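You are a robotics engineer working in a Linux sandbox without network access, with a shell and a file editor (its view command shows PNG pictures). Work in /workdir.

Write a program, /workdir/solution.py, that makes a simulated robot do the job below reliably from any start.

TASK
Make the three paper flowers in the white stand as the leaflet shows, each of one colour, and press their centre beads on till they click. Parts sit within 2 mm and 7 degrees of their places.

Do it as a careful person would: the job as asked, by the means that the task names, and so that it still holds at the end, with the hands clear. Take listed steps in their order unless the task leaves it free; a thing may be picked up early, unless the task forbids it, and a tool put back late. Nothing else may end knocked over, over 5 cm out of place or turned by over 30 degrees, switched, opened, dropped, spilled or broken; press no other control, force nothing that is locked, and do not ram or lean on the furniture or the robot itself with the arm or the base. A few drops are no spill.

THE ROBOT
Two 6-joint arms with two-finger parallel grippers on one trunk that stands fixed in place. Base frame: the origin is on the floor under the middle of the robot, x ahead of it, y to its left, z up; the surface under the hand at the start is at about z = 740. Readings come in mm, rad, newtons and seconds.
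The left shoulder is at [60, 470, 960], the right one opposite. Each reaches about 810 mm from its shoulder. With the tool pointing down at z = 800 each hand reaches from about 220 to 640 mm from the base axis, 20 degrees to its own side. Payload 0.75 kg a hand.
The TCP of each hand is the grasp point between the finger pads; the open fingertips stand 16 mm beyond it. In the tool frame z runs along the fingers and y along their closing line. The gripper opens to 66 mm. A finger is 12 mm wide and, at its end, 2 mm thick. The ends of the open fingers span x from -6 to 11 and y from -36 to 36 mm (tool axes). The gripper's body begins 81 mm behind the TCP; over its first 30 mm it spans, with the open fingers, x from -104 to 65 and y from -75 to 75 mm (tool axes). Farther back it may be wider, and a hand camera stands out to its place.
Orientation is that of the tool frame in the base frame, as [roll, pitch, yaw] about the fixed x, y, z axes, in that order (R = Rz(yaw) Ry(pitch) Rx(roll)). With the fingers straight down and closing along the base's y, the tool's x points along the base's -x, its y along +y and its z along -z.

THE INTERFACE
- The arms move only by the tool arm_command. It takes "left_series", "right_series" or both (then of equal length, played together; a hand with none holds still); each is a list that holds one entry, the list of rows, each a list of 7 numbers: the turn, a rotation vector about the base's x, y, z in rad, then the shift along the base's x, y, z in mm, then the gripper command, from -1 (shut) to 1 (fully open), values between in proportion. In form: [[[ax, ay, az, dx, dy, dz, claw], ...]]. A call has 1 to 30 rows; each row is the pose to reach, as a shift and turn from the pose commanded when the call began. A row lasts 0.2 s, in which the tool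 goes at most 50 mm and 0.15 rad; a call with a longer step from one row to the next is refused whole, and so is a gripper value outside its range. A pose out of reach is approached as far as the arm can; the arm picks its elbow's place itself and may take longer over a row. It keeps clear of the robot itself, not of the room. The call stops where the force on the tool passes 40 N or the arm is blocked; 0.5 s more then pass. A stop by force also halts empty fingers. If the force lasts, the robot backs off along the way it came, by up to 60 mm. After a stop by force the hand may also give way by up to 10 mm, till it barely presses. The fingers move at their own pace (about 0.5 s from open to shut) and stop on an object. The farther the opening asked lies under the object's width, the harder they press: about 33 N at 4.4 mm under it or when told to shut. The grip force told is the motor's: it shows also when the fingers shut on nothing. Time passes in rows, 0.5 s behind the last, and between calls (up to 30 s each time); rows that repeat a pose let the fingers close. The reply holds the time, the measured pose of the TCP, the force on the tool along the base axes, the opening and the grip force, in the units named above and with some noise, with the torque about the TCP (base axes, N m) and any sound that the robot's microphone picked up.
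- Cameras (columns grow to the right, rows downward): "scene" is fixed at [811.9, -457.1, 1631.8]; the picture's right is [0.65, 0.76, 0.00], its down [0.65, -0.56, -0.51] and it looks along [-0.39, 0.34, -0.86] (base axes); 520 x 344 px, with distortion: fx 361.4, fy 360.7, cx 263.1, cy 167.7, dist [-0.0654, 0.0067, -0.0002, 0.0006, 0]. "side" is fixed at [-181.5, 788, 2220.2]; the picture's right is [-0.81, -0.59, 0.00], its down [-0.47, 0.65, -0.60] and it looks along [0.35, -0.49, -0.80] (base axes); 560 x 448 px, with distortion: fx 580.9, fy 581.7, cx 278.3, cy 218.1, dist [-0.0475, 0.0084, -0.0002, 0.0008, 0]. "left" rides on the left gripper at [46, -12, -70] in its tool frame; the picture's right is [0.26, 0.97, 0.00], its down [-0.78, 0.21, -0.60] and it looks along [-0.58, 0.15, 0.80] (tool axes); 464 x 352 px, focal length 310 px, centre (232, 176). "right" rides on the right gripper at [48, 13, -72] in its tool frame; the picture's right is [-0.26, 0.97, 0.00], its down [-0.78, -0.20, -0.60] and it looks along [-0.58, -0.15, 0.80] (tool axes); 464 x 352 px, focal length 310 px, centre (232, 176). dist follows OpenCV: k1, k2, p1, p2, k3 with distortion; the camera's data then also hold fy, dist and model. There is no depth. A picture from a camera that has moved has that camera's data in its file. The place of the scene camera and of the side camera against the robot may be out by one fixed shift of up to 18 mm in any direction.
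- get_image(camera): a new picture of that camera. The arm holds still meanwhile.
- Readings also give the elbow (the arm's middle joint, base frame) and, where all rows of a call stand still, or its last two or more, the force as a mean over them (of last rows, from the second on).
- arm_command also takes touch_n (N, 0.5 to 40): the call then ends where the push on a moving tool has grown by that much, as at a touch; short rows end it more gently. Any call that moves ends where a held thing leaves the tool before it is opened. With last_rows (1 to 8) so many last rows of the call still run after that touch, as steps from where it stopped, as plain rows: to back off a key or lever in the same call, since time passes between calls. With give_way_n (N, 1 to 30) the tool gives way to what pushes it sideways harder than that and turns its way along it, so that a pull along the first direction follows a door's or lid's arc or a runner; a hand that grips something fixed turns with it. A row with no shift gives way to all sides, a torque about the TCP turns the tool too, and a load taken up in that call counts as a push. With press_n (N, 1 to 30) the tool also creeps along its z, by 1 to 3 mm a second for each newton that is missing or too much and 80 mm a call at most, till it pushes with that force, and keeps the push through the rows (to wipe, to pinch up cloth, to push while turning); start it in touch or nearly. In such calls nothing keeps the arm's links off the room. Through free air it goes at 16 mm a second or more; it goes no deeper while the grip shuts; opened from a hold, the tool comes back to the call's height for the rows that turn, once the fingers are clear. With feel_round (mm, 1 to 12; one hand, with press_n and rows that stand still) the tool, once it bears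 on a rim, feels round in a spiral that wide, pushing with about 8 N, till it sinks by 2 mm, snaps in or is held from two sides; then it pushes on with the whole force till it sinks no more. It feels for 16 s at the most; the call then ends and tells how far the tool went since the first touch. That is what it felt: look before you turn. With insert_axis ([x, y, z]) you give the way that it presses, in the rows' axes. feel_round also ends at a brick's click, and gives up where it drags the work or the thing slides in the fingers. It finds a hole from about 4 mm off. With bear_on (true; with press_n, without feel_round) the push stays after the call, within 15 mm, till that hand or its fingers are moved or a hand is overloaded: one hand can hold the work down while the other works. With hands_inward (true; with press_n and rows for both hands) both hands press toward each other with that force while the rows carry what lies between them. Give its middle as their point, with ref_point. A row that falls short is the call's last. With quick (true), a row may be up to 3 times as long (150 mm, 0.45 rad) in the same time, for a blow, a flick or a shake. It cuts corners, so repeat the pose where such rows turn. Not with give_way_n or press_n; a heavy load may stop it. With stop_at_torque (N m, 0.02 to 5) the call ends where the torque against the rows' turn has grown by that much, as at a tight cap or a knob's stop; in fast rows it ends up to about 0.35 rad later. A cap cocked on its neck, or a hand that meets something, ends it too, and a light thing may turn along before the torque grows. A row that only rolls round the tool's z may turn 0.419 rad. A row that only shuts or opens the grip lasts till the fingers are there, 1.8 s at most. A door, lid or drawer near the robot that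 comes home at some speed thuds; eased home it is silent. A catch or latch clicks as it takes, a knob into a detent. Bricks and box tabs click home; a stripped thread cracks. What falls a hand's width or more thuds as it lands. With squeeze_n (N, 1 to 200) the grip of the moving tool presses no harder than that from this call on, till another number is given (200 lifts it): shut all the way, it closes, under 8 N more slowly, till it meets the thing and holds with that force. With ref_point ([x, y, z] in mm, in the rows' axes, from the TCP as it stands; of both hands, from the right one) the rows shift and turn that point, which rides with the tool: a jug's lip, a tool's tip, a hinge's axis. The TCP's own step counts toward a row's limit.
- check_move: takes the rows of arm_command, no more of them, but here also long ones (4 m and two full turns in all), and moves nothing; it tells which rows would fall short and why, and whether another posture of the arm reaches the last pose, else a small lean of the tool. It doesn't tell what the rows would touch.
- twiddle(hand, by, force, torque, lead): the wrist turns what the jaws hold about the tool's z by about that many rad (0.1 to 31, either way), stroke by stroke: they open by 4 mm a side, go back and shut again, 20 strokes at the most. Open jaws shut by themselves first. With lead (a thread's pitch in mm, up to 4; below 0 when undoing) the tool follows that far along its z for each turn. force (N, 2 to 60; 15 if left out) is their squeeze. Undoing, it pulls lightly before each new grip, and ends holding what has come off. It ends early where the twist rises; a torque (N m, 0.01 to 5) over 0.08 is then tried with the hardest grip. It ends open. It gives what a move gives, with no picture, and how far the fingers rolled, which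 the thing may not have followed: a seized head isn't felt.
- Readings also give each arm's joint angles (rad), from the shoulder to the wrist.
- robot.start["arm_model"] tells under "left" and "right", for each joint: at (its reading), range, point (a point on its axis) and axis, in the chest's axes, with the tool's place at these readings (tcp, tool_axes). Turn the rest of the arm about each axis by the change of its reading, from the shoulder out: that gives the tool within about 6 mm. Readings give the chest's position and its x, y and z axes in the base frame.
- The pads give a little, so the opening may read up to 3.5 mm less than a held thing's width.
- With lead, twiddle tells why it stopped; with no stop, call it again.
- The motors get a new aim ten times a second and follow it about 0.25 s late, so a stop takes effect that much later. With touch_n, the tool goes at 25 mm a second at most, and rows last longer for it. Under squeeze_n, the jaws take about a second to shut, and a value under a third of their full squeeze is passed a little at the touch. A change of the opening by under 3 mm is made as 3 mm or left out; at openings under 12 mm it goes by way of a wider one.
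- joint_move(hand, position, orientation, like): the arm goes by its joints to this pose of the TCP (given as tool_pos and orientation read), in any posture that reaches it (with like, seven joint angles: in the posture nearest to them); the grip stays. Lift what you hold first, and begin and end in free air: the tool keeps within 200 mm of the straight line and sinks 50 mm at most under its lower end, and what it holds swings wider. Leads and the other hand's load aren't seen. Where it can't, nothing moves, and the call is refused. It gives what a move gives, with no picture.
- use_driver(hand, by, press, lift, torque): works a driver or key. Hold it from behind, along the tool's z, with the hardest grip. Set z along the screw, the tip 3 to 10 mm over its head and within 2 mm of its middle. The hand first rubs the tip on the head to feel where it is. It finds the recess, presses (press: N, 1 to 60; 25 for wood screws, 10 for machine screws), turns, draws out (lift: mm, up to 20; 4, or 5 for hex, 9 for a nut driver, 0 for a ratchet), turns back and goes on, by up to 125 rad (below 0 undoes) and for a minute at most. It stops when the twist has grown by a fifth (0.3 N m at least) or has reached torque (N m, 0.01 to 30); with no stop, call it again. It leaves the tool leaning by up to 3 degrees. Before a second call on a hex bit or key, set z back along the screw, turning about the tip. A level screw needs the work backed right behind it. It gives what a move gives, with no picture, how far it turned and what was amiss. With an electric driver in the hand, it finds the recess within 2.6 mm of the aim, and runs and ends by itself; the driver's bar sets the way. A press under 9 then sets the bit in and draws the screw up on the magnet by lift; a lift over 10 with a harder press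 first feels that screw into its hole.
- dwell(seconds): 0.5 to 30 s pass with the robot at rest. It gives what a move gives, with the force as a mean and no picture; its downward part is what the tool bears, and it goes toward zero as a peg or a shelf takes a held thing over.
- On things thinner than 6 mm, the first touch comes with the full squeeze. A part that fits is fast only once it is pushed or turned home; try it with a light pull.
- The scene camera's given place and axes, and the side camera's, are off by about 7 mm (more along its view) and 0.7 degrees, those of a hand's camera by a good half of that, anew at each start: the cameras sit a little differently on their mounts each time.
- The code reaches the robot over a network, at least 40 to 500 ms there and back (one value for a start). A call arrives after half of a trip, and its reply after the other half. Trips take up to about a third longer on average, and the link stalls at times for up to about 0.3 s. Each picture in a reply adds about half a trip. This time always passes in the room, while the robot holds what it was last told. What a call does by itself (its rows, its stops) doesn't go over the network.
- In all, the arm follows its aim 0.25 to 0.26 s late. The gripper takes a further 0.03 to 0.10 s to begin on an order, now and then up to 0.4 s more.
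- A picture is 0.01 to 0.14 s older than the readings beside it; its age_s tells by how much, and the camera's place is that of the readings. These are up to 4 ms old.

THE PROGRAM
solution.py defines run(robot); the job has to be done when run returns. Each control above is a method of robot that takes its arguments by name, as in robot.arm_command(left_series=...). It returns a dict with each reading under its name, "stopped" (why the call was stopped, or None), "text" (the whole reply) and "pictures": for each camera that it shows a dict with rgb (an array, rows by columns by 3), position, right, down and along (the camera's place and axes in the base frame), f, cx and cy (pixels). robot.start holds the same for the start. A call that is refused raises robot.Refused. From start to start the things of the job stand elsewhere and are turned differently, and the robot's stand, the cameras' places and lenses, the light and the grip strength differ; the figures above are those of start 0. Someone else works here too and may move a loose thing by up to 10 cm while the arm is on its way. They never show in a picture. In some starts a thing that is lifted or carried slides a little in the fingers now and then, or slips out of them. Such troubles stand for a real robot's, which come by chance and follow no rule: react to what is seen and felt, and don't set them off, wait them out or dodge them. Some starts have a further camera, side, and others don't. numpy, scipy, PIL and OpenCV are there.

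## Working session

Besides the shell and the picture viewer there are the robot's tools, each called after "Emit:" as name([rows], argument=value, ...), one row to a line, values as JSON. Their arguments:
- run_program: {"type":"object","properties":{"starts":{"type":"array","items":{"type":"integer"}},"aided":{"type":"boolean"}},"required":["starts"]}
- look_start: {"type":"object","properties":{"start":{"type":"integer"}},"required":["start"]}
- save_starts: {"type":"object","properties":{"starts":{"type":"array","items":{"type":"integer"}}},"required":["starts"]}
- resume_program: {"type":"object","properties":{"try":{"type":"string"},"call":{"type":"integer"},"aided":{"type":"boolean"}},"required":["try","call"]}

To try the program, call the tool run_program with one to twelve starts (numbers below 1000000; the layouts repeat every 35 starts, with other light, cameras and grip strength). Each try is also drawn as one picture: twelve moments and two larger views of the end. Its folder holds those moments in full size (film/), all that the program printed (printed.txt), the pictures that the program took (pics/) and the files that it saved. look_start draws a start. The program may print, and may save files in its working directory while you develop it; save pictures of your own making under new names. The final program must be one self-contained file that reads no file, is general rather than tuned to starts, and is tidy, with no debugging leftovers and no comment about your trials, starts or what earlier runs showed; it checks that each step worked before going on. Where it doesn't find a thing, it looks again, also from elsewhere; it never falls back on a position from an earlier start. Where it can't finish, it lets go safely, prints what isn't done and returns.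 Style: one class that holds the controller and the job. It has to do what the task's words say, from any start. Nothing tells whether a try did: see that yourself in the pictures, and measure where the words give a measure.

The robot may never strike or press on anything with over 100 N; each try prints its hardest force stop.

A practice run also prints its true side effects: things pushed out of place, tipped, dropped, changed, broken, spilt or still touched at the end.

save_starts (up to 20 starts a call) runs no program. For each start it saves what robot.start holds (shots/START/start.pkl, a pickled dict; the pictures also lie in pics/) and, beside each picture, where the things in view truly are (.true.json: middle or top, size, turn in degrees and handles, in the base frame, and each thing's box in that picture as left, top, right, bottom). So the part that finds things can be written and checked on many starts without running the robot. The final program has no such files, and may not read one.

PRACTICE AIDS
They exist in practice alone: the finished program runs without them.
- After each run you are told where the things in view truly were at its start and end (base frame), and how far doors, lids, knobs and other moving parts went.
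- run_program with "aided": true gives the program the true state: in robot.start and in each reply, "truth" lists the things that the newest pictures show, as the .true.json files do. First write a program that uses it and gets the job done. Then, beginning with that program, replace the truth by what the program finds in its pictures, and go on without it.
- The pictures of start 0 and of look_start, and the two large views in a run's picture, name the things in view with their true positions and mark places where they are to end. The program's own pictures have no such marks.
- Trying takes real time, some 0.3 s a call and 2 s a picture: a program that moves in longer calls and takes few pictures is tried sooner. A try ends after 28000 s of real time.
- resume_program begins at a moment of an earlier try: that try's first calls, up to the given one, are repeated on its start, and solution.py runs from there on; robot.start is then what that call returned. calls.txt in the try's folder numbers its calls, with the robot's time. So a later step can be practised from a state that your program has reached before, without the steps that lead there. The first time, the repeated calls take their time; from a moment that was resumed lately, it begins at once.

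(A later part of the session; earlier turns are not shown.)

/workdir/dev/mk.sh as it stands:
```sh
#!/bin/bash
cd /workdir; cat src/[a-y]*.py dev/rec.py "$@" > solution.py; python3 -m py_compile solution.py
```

```bash
cd /workdir; cat src/g_stock.py src/h_plan.py
```

```text
    # ------------------------------------------------------------ knowing the table

    def survey(self):
        """Looks at the whole table with both hands, learns the arms' errors and finds the things."""
        for side, arm in self.arms.items():
            if not arm.parked:
                self.park(side)
        offset, sighted = self.new_offset(), True
        for side, arm in self.arms.items():
            shots = self.look_round(side, offset)
            white = white_of([shot.image * arm.white for shot in shots])
            for shot in shots:
                shot.image *= arm.white / white
            arm.white = white
            self.overview += shots
            sighted &= self.find_fingers(side, [shot for shot in self.overview if shot.side == side])
        if not (sighted and self.calibrate()):
            raise RuntimeError("the pictures don't yet tell where the cameras are")
        self.find_furniture()
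        self.stand.pose = find_bare_stand([without(shot, easel_body(self.easel)) for shot in self.overview])
        if self.stand.pose is None:
            raise RuntimeError("the stand isn't seen")
        self.stand.sure = True
        if self.stand.pose[1, 0] < 0:
            self.stand.pose = self.stand.pose @ frame(axes=rotation(2, np.pi))
        self.spot_parts(self.parts, self.overview)
        self.note_shade()

    def note_shade(self):
        """Marks the parts that the flowers would keep the hands from, which are moved aside before the stems go up."""
        for part in self.resting_parts():
            if part.kind not in ("card", "stem"):
                now, later = (self.take_costs(part, part.pose, 1.0, later=later).min() for later in (False, True))
                part.shaded = later > max(now + 1, RELAY)
                print('shaded', part.kind, part.colour, _p(part.pose), now.round(1), later.round(1)) if later > now + 0.7 else None  # DEBUG

    def find_furniture(self):
        """Finds the two boards, the leaflet, the sheet of brown cardboard, and where the table is bare."""
        boards = [find_board(self.overview, GRID[..., 1] * MIRROR[side] > 100, np.radians(np.arange(-15, 16, 1.5))) for side in SIDES]
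        if any(board is None for board in boards):
            raise RuntimeError("a board isn't seen")
        self.boards, self.easel = boards, find_easel(self.overview)
        self.cardboard = grow(blur(votes(self.overview, "wood", TABLE_Z), 8) > 0.45, 5)
        self.plain = plainness(self.overview, self.cardboard)
        self.furnish()

    def furnish(self):
        """Notes the leaflet, and what is fixed on the boards, as obstacles."""
        self.blocks = [apply(self.boards[1], block) for block in BLOCKS]
        self.fixtures = np.concatenate([moved_balls(pose, body) for pose, body in zip([*self.boards, self.easel], FITTINGS)])

    def track_board(self, spot):
        """Looks for the board that was under a spot; returns how it has moved, with all that lies on it, or None."""
        for k, (side, before) in enumerate(zip(SIDES, self.boards)):
            if lies_over(before, BOARD_HALF, spot):
                board = find_board(self.look_round(side, self.new_offset()), length(GRID - before[:2, 3]) < 140,
                                   heading(before[:, 0]) + np.radians(np.arange(-45, 46, 3)))
                print('board', _p(before), board is not None and _p(board))  # DEBUG
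                if board is None or length(apply(board, FITTINGS[0][:, :3]) - apply(before, FITTINGS[0][:, :3])).max() < 6:
                    return None
                for part in self.resting_parts():
                    if not part.placed and lies_over(before, BOARD_HALF, part.pose[:3, 3]):
                        part.pose = board @ invert(before) @ part.pose
                self.boards[k] = board
                self.furnish()
                return board @ invert(before)
        return None

    def floor_under(self, points, margin=2.0):
        """The height of the stand's top, a board or else the table under points."""
        on_board = np.any([lies_over(board, BOARD_HALF, points, margin) for board in self.boards], 0)
        return np.where(lies_over(self.stand.pose, STAND_HALF, points, margin), STAND_Z, np.where(on_board, BOARD_Z, TABLE_Z))

    def settled(self, kind, pose):
        """A loose part's fitted pose, set flat or on its side on the floor if it is nearly so.

        The height of its rim tells whether a cup or collar is upside down.
        """
        shape, middle = SHAPES[kind], apply(pose, SHAPES[kind].centre)
        if middle[2] > STAND_Z + 40 and kind != "stem":
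            return pose
        if kind in ("collar", *CUPS) and abs(pose[2, 2]) > 0.985:
            rim = apply(pose, (shape.height - 0.5) * UP)
            low = rim[2] - self.floor_under(rim) < 0.45 * shape.height or pose[2, 2] < 0
            axes = rotation(2, heading(pose[:, 0])) @ rotation(0, np.pi * low)
            middle = rim + axes @ (shape.centre - (shape.height - 0.5) * UP)
        elif pose[2, 2] > (0.75 if kind in ROUND else 0.985):
            axes = rotation(2, heading(pose[:, 0]))
        elif kind in ROUND and abs(pose[2, 2]) < 0.75 - 0.6 * (kind == "stem"):
            axes = side_axes(kind, heading(pose[:, 2]))
        else:
            return pose
        rest = resting(shape, middle, axes, self.floor_under(middle))
        return rest if abs(apply(rest, shape.centre)[2] - middle[2]) < 4.5 else frame(middle - axes @ shape.centre, axes)

    def lookalikes(self, part):
        return [other for other in self.resting_parts(but=part) if other.colour == part.colour]

    def alone(self, shot, part):
        """The picture without the known things that could be taken for a part."""
        return without(shot, *(outline_of(other) for other in self.lookalikes(part)))

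    def clear_for(self, shot, part, floor):
        """The picture without what could hide a loose part on a floor, or be taken for it."""
        bodies = [outline_of(other) for other in self.resting_parts(but=part) if not (other.kind == "card" and other.placed)
                  and (other.colour == part.colour or part.kind in ("card", "stem")
                       or (other.placed and outline_of(other)[:, 2].max() > floor + 30))]
        if floor < STAND_Z - 20:
            bodies += [apply(self.stand.pose, SHAPES["stand"].points), *self.blocks]
        elif part.kind in ("stem", "collar"):
            shot = without_moss(shot, apply(self.stand.pose, SHAPES["stand"].points))
        return without(shot, easel_body(self.easel), *bodies)

    def floors(self):
        """The heights at which a loose part may lie, each with the cells of the grid where it may."""
        over_stand = self.floor_under(np.dstack([GRID, GRID[..., :1]])) == STAND_Z
        tips = [self.pin_top(flower) for flower in self.flowers if self.laid("collar", flower)]
        return [(BOARD_Z - 3, ~over_stand), (STAND_Z, over_stand), *((tip[2] - 15, length(GRID - tip[:2]) < 40) for tip in tips)]

    def spot_parts(self, parts, shots, doubt=0.0):
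        """Gives a place to those of some parts that the pictures show, with an outline that fits fairly or leaves some doubt."""
        for kinds in (["card"], ["stem"], ["collar"], CUPS, ["bead"]):
            for colour in TINTS:
                missing = [part for part in parts if part.kind in kinds and part.colour == colour]
                for miss, kind, pose in self.sightings(missing, shots, doubt) if missing else ():
                    part = next((part for part in missing if part.kind == kind and part.pose is None), None)
                    if part:
                        part.pose, part.miss, part.sure = pose, miss, kind != "bead"

    def sightings(self, parts, shots, doubt):
        """Where the pictures show some parts of one colour, as (miss, kind, pose), the best first."""
        kinds, colour, found = [part.kind for part in parts], parts[0].colour, []
        views = [self.alone(without(shot, easel_body(self.easel)), parts[0]) for shot in shots]
        if kinds == ["card"]:
            for floor in (CARD_Z, BOARD_Z, TABLE_Z, STAND_Z):
                face = find_card(views, floor + 3)
                if face is not None:
                    pose, miss = fit(SHAPES["card"], [colour], shifted(face, -3 * UP), best_views(views, SHAPES["card"], face, 5),
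                                     (3, 1e-3, 1e-4, 0.03), (3, 1.5))
                    found.append((miss + 0.02 * (floor != CARD_Z), "card", pose))
            return sorted(found, key=lambda sighting: sighting[0])
        if "stem" in kinds:
            found = [(0.0, "stem", frame([*place, min(self.floor_under(np.r_[place, 0]), BOARD_Z)]))
                     for place in find_standing_stems(views, self.blocks)][:len(kinds)]
            shots = [without(shot, *(apply(pose, rings((9, 0), (9, STEM))) for _, _, pose in found)) for shot in shots]
        for floor, allowed in self.floors():
            left = list((Counter(kinds) - Counter(kind for miss, kind, _ in found if miss < 0.1 or len(kinds) > 1)).elements())
            if left:
                loose = find_loose([self.clear_for(shot, parts[0], floor) for shot in shots], colour, left, floor, allowed,
                                   FAIR_MISS[kinds[0]] + 0.05 + doubt * (floor <= STAND_Z))
                found += [(miss, kind, self.settled(kind, pose)) for miss, kind, pose in loose]
        return sorted(found, key=lambda sighting: sighting[0])

    def patches(self, part, shots):
        """The likeliest spots at which the pictures show a part's colour and no known thing is."""
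        found = []
        for floor, allowed in self.floors():
            likely = patchiness([self.clear_for(shot, part, floor) for shot in shots], part.colour, floor) * allowed
            likely[self.cardboard] *= 0.25
            found += [(on_grid(likely, place[None])[0], np.r_[place, floor + 10]) for place in peaks(likely, 0.1, 50, 2)]
        print('patches', [(round(float(a), 2), b.round().tolist()) for a, b in found])  # DEBUG
        return [spot for _, spot in sorted(found, key=lambda patch: -patch[0])[:2]]

    def viewpoints(self, side, points, distance, tilts, obstacles):
        """Tool poses from which the camera looks at some points, and their costs. Tilts (degrees) map to costs."""
        arm, axes = self.arms[side], all_round(*tilts)[0]
        eye = arm.model.mount[:3, 3]
        poses = frame(points.mean(0) - axes @ (eye + distance * unit(FINGERTIPS + [4, 0, 0] - eye)), axes)
        costs = self.pose_costs(side, poses, OPEN, obstacles, 10, least=12) + np.repeat(list(tilts.values()), 24)
        costs += 0.1 * length(self.joints_for(side, poses) - arm.joints)
        costs -= 3 * sample(self.free_view(side, OPEN), self.seen_from(side, poses, points)).mean(-1)
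        return poses[np.isfinite(costs)], costs[np.isfinite(costs)]

    def views_of(self, points, distance, count=2):
        """Pictures of some points from different directions, taken one by one, by an empty hand if it gets there.

        Where neither hand gets so close, they are taken from farther off.
        """
        points = np.atleast_2d(points)
        target = points.mean(0)
        sides = sorted(SIDES, key=lambda side: length(target - SHOULDER[side]) + 120 * self.arms[side].parked
                       + 900 * bool(self.arms[side].held))
        ways = np.zeros((0, 3))
        for farther, side in product((1.0, 1.45, 2.1), sides):
            arm = self.arms[side]
            if len(ways) >= count:
                return
            poses, costs = self.viewpoints(side, points, farther * distance, DOWNWARD, self.obstacles())
            for pose in poses[np.argsort(costs)]:
                way = unit(apply(pose, arm.model.mount[:3, 3]) - target)
                if len(ways) < count and (length(ways - way) > 0.35).all():
                    if not arm.held:
                        self.set_opening(side, OPEN)
                    self.travel(side, pose)
                    ways = np.r_[ways, [way]]
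                    yield self.past_load(self.look(side))

    def close_views(self, point):
        """Pictures of a point from above; the first is from where an empty hand stands, if that is just over it."""
        for side, arm in self.arms.items():
            if not arm.held and length(apply(self.tool_pose(side), FINGERTIPS) - point - 30 * UP) < 45:
                yield self.look(side)
        yield from self.views_of(point, 130)

    def searches(self, spot):
        """Ever wider rounds of pictures: of a spot, if one is given, and then of the whole table."""
        if spot is not None:
            yield list(self.views_of(spot, 280, 3))
        offset = self.new_offset()
        for side in SIDES if spot is None or spot[1] > 0 else SIDES[::-1]:
            if not self.arms[side].held:
                yield self.look_round(side, offset)

    def examine(self, part, spot, doubt):
        """Looks closely for a part at a spot; returns whether it was found. If it lies awkwardly, it is pushed free."""
        shots = []
        for shot in self.views_of(spot, 270 if SHAPES[part.kind].size > 60 else 140, 3):
            shots.append(shot)
            if len(shots) == 2:
                self.spot_parts([part], shots)
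                if (part.pose is not None and part.miss < 0.08) or not (part.pose is not None or self.patches(part, shots)):
                    break
                part.pose = None
        else:
            self.spot_parts([part], shots, doubt)
        part.sure = part.pose is not None and (part.miss < FAIR_MISS[part.kind] + 0.05 or not doubt)
        if part.pose is not None and not part.sure:
            self.shove(part)
        return part.pose is not None

    def locate(self, part):
        """Finds a loose part: from close by where it was last, else from farther off, else on the whole table."""
        centre = SHAPES[part.kind].centre
        last = part.last if part.pose is None else apply(part.pose, centre)
        before, part.pose, part.sure, part.last = part.pose, None, False, last
        if before is not None:
            there = self.examine(part, last, 0.0) and length(apply(part.pose, centre) - last) < 15
            move = None if there else self.track_board(last)
            if move is not None:
                part.pose, part.sure = move @ before, False
            if part.pose is not None:
                return
        for shots in self.searches(last):
            self.spot_parts([part], shots)
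            spots = [] if part.pose is None else [apply(part.pose, centre)]
            part.pose, part.sure = None, False
            spots += [spot for spot in self.patches(part, shots) if all(length(spot - other) > 40 for other in spots)]
            if any(self.examine(part, spot, 0.35 * (part.kind in ("collar", *CUPS) and not on_grid(self.cardboard, spot[None])[0]))
                   for spot in spots):
                return
        part.last = None
        raise RuntimeError(f"a {part.colour} {NAMES[part.kind]} isn't seen")

    def move_stand(self, pose):
        """Notes the stand's pose, turned like the one known before, for it and for all that it holds."""
        pose = pose @ frame(axes=rotation(2, np.pi * (pose[:3, 0] @ self.stand.pose[:3, 0] < 0)))
        for part in self.parts:
            if part.placed:
                part.pose = pose @ invert(self.stand.pose) @ part.pose
        self.stand.pose, self.stand.sure = pose, True

    def locate_stand(self):
        """Finds the stand again, near where it was; returns whether it has moved."""
        middle = self.stand.pose[:3, 3]
        shots = [without(shot, easel_body(self.easel)) for x in (-PITCH, PITCH)
                 for shot in self.views_of(apply(self.stand.pose, [x, 0, 0]), 330)]
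        near = length(GRID - middle[:2]) < 130
        pose = find_dressed_stand(shots, near) if self.parts[0].placed else find_bare_stand(shots, near)
        if pose is None:
            raise RuntimeError("the stand isn't seen")
        before = apply(self.stand.pose, SHAPES["stand"].points)
        self.move_stand(pose)
        for shot in shots:
            rim = find_rim(without(shot, *(as_balls(part.kind, part.pose)[:, :3] for part in self.resting_parts()
                                           if part.kind != "card")), self.stand.pose)
            if rim is not None:
                self.move_stand(frame(on_level(shot, project(shot, rim[:3, 3]), STAND_Z), rim[:3, :3]))
                break
        for flower in self.flowers:
            flower.lean = np.zeros(3)
        print('stand', _p(self.stand.pose), rim is not None)  # DEBUG
        return length(apply(self.stand.pose, SHAPES["stand"].points) - before).max() > 4

    # ------------------------------------------------------------ choosing grasps

    def pose_costs(self, side, poses, opening, obstacles, headroom, slack=0.0, least=0.0, keep=None):
        """How poor tool poses are, for the arm and for the room round the hand; infinite for those that won't do.

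        Slack (0 to 1) widens the joints' ranges, and least is the gap that the hand needs. With keep, only so many poses
        along the last axis are considered: those that suit the arm best.
        """
        costs = sum(strain(self.joints_for(side, shifted(poses, up * UP)), slack) for up in (0, headroom))
        ends = apply(poses, finger_ends(opening))
        if keep:
            costs[costs > np.sort(costs, -1)[..., :keep].max(-1, keepdims=True)] = np.inf
        able = np.isfinite(costs)
        if able.any():
            gaps = np.minimum(*(self.room(side, shifted(poses[able], up * UP), opening, obstacles, load=False)
                                for up in (0, 20)))
            clear = (ends[able][..., 2] - self.floor_under(ends[able])).min(-1) > 0.5 - 1.5 * slack
            costs[able] += np.where(clear & (gaps > least), 2 * np.exp(np.minimum(max(least, 0) - gaps, 9) / 4), np.inf)
        return costs

    def easiest(self, stages, costs, opening, obstacles):
        """The hand, and which of some choices with their costs, to go through stages that each have a pose for each choice."""
        totals = []
        for side, arm in self.arms.items():
            joints = self.joints_for(side, stages[0])
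            totals.append(sum(self.pose_costs(side, poses, opening, obstacles, 30, 0.5) for poses in stages) + costs
                          + 0.1 * length(joints - arm.joints) + 0.5 * np.abs(joints[:, 3]) + 1.5 * arm.parked)
        if np.min(totals) == np.inf:
            raise RuntimeError("neither hand gets to the spot")
        hand, best = np.unravel_index(np.argmin(totals), np.shape(totals))
        return SIDES[hand], best

    def obstacles_round(self, pose):
        """The obstacles save the flower that a pose lies on."""
        obstacles = self.obstacles()
        return obstacles[length(obstacles[:, :2] - pose[:2, 3]) > SHAPES["large"].radius + 4]

    def take_costs(self, part, pose, slack=0.0, keep=None, later=False):
        """The costs of picking a part up from a pose, now or later when the flowers stand, by hand, grasp and turn."""
        table, obstacles = GRASPS[part.kind], self.obstacles(but=part)
        if later:
            obstacles = np.concatenate([obstacles, *(as_balls(kind, self.seat(kind, flower)) for kind, flower in product(STACK, self.flowers))])
        usable = table.fallen == has_fallen(part.kind, pose)
        tools = pose @ table.symmetry @ table.poses[usable, None]
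        costs = np.full((len(SIDES), len(usable), len(table.symmetry)), np.inf)
        for k, side in enumerate(SIDES):
            costs[k, usable] = self.pose_costs(side, tools, span(part.kind, pose, slack)[1], obstacles, 40, slack, -3 * slack, keep)
        if part.kind in ROUND:
            costs[:, usable] += np.where(np.abs(tools[..., 2, 1]) < 0.1, 0, np.inf)
        return costs + table.costs[:, None]

    def give_costs(self, side, part, grasps, goal, leans=None, slack=0.0, keep=None):
        """Tool poses that bring a part to a goal, and their costs, by grasp and then by turn and lean.

        A part that will right itself may be let go leaning about the fingers' closing line.
        """
        shape, table, leans = SHAPES[part.kind], GRASPS[part.kind], leans or {0: 0.0}
        leant = grasps[:, None] @ frame(axes=rotation(1, np.radians(list(leans))))
        tools = (goal @ table.symmetry[:, None] @ leant[:, None]).reshape(len(grasps), -1, 4, 4)
        carried = tools @ invert(grasps)[:, None]
        shifts = apply(goal, shape.centre) - apply(carried, shape.centre)
        shifts[..., 2] = lowest(shape, goal) - (carried[..., 2, :] @ np.c_[shape.hull, np.ones(len(shape.hull))].T).min(-1)
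        tools, opening, obstacles = shifted(tools, shifts), min(table.width + 6, OPEN), self.obstacles(but=part)
        ends = apply(tools, finger_ends(opening))
        lowest_corner = (tools[..., 2, :] @ np.c_[hand_corners(0), np.ones(40)].T).min(-1)
        lifts = np.maximum((self.floor_under(ends) + 1 - ends[..., 2]).max(-1), np.maximum(BOARD_Z + 3 - lowest_corner, 0))
        tools = shifted(tools, lifts[..., None] * UP)
        if part.kind == "bead":
            obstacles = obstacles[length(obstacles[:, :2] - goal[:2, 3]) > SHAPES["small"].radius + 3]
        costs = self.pose_costs(side, tools, opening, obstacles, 35, slack, -2.5 * slack, keep)
        if part.kind == "stem" and goal[2, 2] > 0.9:
            costs[~looks_down(tools)] = np.inf
        return tools, costs + lifts / 2 + np.tile(list(leans.values()), len(table.symmetry))

    def goal_costs(self, part, goal, leans=None, keep=None):
        """The cost of bringing a part to a goal, by hand and grasp."""
        return np.array([self.give_costs(side, part, GRASPS[part.kind].poses, goal, leans, keep=keep)[1].min(1) for side in SIDES])

    def final_costs(self, part, flower):
        """The cost of putting a part in its place, by hand and grasp.

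        The camera has to see that place from above, and a bead goes on only if it was taken upright.
        """
        table, costs = GRASPS[part.kind], self.goal_costs(part, self.release_pose(part.kind, flower))
        return np.where(looks_down(table.poses) & ~(table.fallen & (part.kind != "stem")), costs, np.inf)

    def rests(self, part, lying):
        """Poses at which a part can be put down on the bare table, within reach of both hands or close to one.

        A stem stands only in a free hole, and the card can also lie across the stand.
        """
        shape = SHAPES[part.kind]
        if part.kind == "stem" and not lying:
            return [self.seat("stem", flower) for flower in self.flowers if not self.stem_in(flower, but=part)]
        cells = GRID[::6, ::6].reshape(-1, 2)
        obstacles = self.obstacles(but=part)
        gaps = np.min([on_grid(self.plain, cells), (cdist(cells, obstacles[:, :2]) - obstacles[:, 3]).min(1),
                       cells[:, 1] - WALL_Y - 130], 0)
        cells, gaps = cells[gaps > shape.radius + 10], gaps[gaps > shape.radius + 10]
        reaches = np.array([length(cells - SHOULDER[side][:2]) for side in SIDES])
        cramped = 3 * np.maximum(shape.radius + 45 - gaps, 0)
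        places = []
        for merit, count in ((reaches.max(0), 3 if lying else 8), *((np.abs(reach - 400), 2 if lying else 4) for reach in reaches)):
            costs = merit + cramped
            for _ in range(min(count, len(cells))):
                places.append(cells[np.argmin(costs)])
                costs = costs + 1000 * (length(cells - places[-1]) < 35)
        if lying:
            turns = [side_axes(part.kind, angle) for angle in np.arange(12) * np.pi / 6]
        else:
            turns = rotation(2, {"card": np.arange(8) * np.pi / 8, "bead": [0]}.get(part.kind, [0, SIXTH / 2]))
        poses = [resting(shape, place, axes, self.floor_under(np.r_[place, 0])) for place in places for axes in turns]
        bodies = [as_balls(part.kind, pose) for pose in poses]
        free = [pose for pose, body in zip(poses, bodies) if (on_grid(self.plain, body) > body[:, 3] + 4).all()
                and self.floor_under(body[:, :3], 14).max() == self.floor_under(body[:, :3], -10).min()
                and (cdist(body[::3, :2], obstacles[:, :2]) - obstacles[:, 3]).min() > 10]
        return free + [self.stand.pose @ frame([x, 0, 0], rotation(2, angle)) for x in (-50, 0, 50)
                       for angle in np.radians(np.arange(40, 141, 20)) if part.kind == "card"]

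    def detours(self, part, flower, lying):
        """Rests for a part, what it costs to go on from each, and what it costs to go on by them from each grasp."""
        rests = self.rests(part, False) + (self.rests(part, True) if lying else [])
        if not rests:
            return Record(rests=[], onward=[], costs=np.full((len(SIDES), len(GRASPS[part.kind].poses)), np.inf))
        takes = np.array([self.take_costs(part, rest, keep=3, later=part.shaded).min(2) for rest in rests])
        gives = np.array([self.goal_costs(part, *release_at(part, rest), keep=3) for rest in rests])
        costs = final = self.final_costs(part, flower)
        for _ in range(3):
            onward = (takes + np.minimum(final, costs)).min((1, 2)) + RELAY
            costs = (gives + onward[:, None, None]).min(0)
        return Record(rests=rests, onward=onward, costs=costs)

    def plan(self, part, flower, due):
        """The hand and grasp with which to take a part to its place if it is due there, or first to a rest."""
        table, roomy = GRASPS[part.kind], self.take_costs(part, part.pose)
        takes = np.minimum(roomy, self.take_costs(part, part.pose, slack=1.0) + SQUEEZE_IN)
        final = costs = self.final_costs(part, flower) + (0 if due else np.inf)
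        detours = None
        for lying in (False, True)[:1 + (part.kind in ROUND and has_fallen(part.kind, part.pose))]:
            if takes.min() < np.inf and (takes.min(2) + costs).min() > RELAY * (1 + 2 * lying):
                detours = self.detours(part, flower, lying)
                costs = np.minimum(final, detours.costs)
        totals = takes + costs[..., None]
        if totals.min() == np.inf:
            part.sure, part.misses = False, part.misses + 2
            raise RuntimeError(f"no grasp is found for a {part.colour} {NAMES[part.kind]}")
        hand, grasp, turned = np.unravel_index(np.argmin(totals), totals.shape)
        print('plan', part.kind, SIDES[hand], 'cost %.1f' % totals.min(), 'take %.1f' % takes[hand, grasp, turned], 'grasp', grasp, 'relay' if final[hand, grasp] > costs[hand, grasp] else 'direct')  # DEBUG
        return Record(side=SIDES[hand], grasp=table.symmetry[turned] @ table.poses[grasp],
                      slack=roomy[hand, grasp, turned] > takes[hand, grasp, turned],
                      detours=detours if final[hand, grasp] > costs[hand, grasp] else None)

    def choose(self, parts, flower):
        """Of some like parts, the one to use for a flower, minding the flowers that still need one."""
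        if len(parts) == 1:
            return parts[0]
        flowers = [flower] + [other for other in self.flowers if other is not flower and not self.laid(parts[0].kind, other)]
        takes = [self.take_costs(part, part.pose).min(2) for part in parts]
        finals = [self.final_costs(parts[0], each) for each in flowers[:len(parts)]]
        costs = [[min((take + final).min(), 2 * RELAY + min(take.min(), 50)) for take in takes] for final in finals]
        return parts[linear_sum_assignment(costs * np.linspace(1.2, 1, len(parts))[:, None])[1][0]]

    def seat(self, kind, flower):
        """Where a part belongs."""
        if kind == "card":
            return shifted(self.stand.pose, -RECESS * UP)
        height, spin, _ = STACK[kind]
        return self.stand.pose @ frame([flower.x, 0, height - flower.depth], rotation(2, spin))

    def release_pose(self, kind, flower):
        """Where a part is let go, to drop into its place."""
        if kind == "stem":
            return shifted(self.seat(kind, flower), (flower.depth - RECESS - ENTRY) * UP)
        return shifted(self.seat(kind, flower), (RECESS + 5.0 if kind == "card" else STACK[kind][2]) * UP)

    def on_pin(self, kind, flower):
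        """Where a part lies on a flower's stem as that leans."""
        return shifted(self.seat(kind, flower), flower.lean * STACK[kind][0] / STEM)

    def laid(self, kind, flower):
        """The part that has been put in a place, or None."""
        return next((part for part in self.parts if part.kind == kind and part.placed is (flower or self.stand)), None)

    def laid_under(self, kind, flower):
        """The part that a flower's part of some kind rests on."""
        kinds = list(STACK)
        return self.laid(kinds[kinds.index(kind) - 1], flower)

    def stem_in(self, flower, but=None):
        """The stem, save one, that stands in a flower's hole, or None."""
        return next((part for part in self.resting_parts(but) if part.kind == "stem" and part.pose[2, 2] > 0.9
                     and length(part.pose[:3, 3] - self.seat("stem", flower)[:3, 3]) < 12), None)

    def pin_top(self, flower):
        return apply(self.seat("stem", flower), STEM * UP) + flower.lean
```

```bash
cd /workdir; dev/mk.sh dev/full.py; cat dev/full.py; grep -n "_LIMIT" dev/rec.py | head -3; tail -30 solution.py; python -c "import ast;ast.parse(open('solution.py').read())"; cp -r src src_old12
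```

```text
def run(robot):
    _work(Florist(_Rec(robot)))
4:_LIMIT=2500
61:    if self.reply['clock']>_LIMIT: raise TimeoutError('dev limit')
def _look2(self,side):
    s=_look(self,side); r=self.robot; s.call=r.n(); h=self.arms[side].held
    im=cv2.imencode('.png',np.clip(s.image*self.arms[side].white+.5,0,255).astype(np.uint8))[1]
    by=_sys._getframe(1).f_code.co_name; r.pics+=1
    _pickle.dump(Record(**{**vars(s),'image':im,'white':self.arms[side].white,'clear':np.packbits(s.clear),'masks':{},'held':h and (h.part.kind,h.part.colour,h.pose.copy()),'by':by}),r.shots)
    print('   pic %d call %d %s %s'%(r.pics-1,s.call,side,by)) if by!='look_round' else None
    return s
Florist.look=_look2
_advance=Florist.advance
def _advance2(self,kind,flower):
    if self.reply['clock']>_LIMIT: raise TimeoutError('dev limit')
    r=self.robot; _pickle.dump((r.n(),_snapshot(self)),r.marks); print('== call %d t %.0f %s %s'%(r.n(),self.reply['clock'],kind,flower and flower.colour))
    return _advance(self,kind,flower)
Florist.advance=_advance2
_glide=Florist.glide
def _glide2(self,side,goal,point=FINGERTIPS,pace=8.0,rest=1,force=None):
    a=self.arms[side]; j0=a.joints; aim0=a.aim; m0=apply(self.tool_pose(side),point)-apply(goal,point); _glide(self,side,goal,point,pace,rest,force)
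    self.robot.notes.append(dict(call=self.robot.n(),side=side,m0=m0,m1=apply(self.tool_pose(side),point)-apply(goal,point),rest=rest,force=force,j0=j0,j1=a.joints,aim0=aim0,aim=a.aim,goal=goal,point=point))
Florist.glide=_glide2
def _work(F):
    """runs the job with the printout in a file, and shows only its essentials"""
    out=_sys.stdout; _sys.stdout=open('trace.txt','w',buffering=1)
    try: F.work()
    except Exception: _tb.print_exc(file=_sys.stdout)
    finally:
        _save(F); _sys.stdout.close(); _sys.stdout=out
        L=open('trace.txt').read().split('\n'); T=[l[:110] for l in L if l.startswith(('Trouble','A ','The three','calls','Traceback'))]+[l for l in L if l.startswith('Not done')][:1]
        print('\n'.join(T[-5:]))
def run(robot):
    _work(Florist(_Rec(robot)))
```

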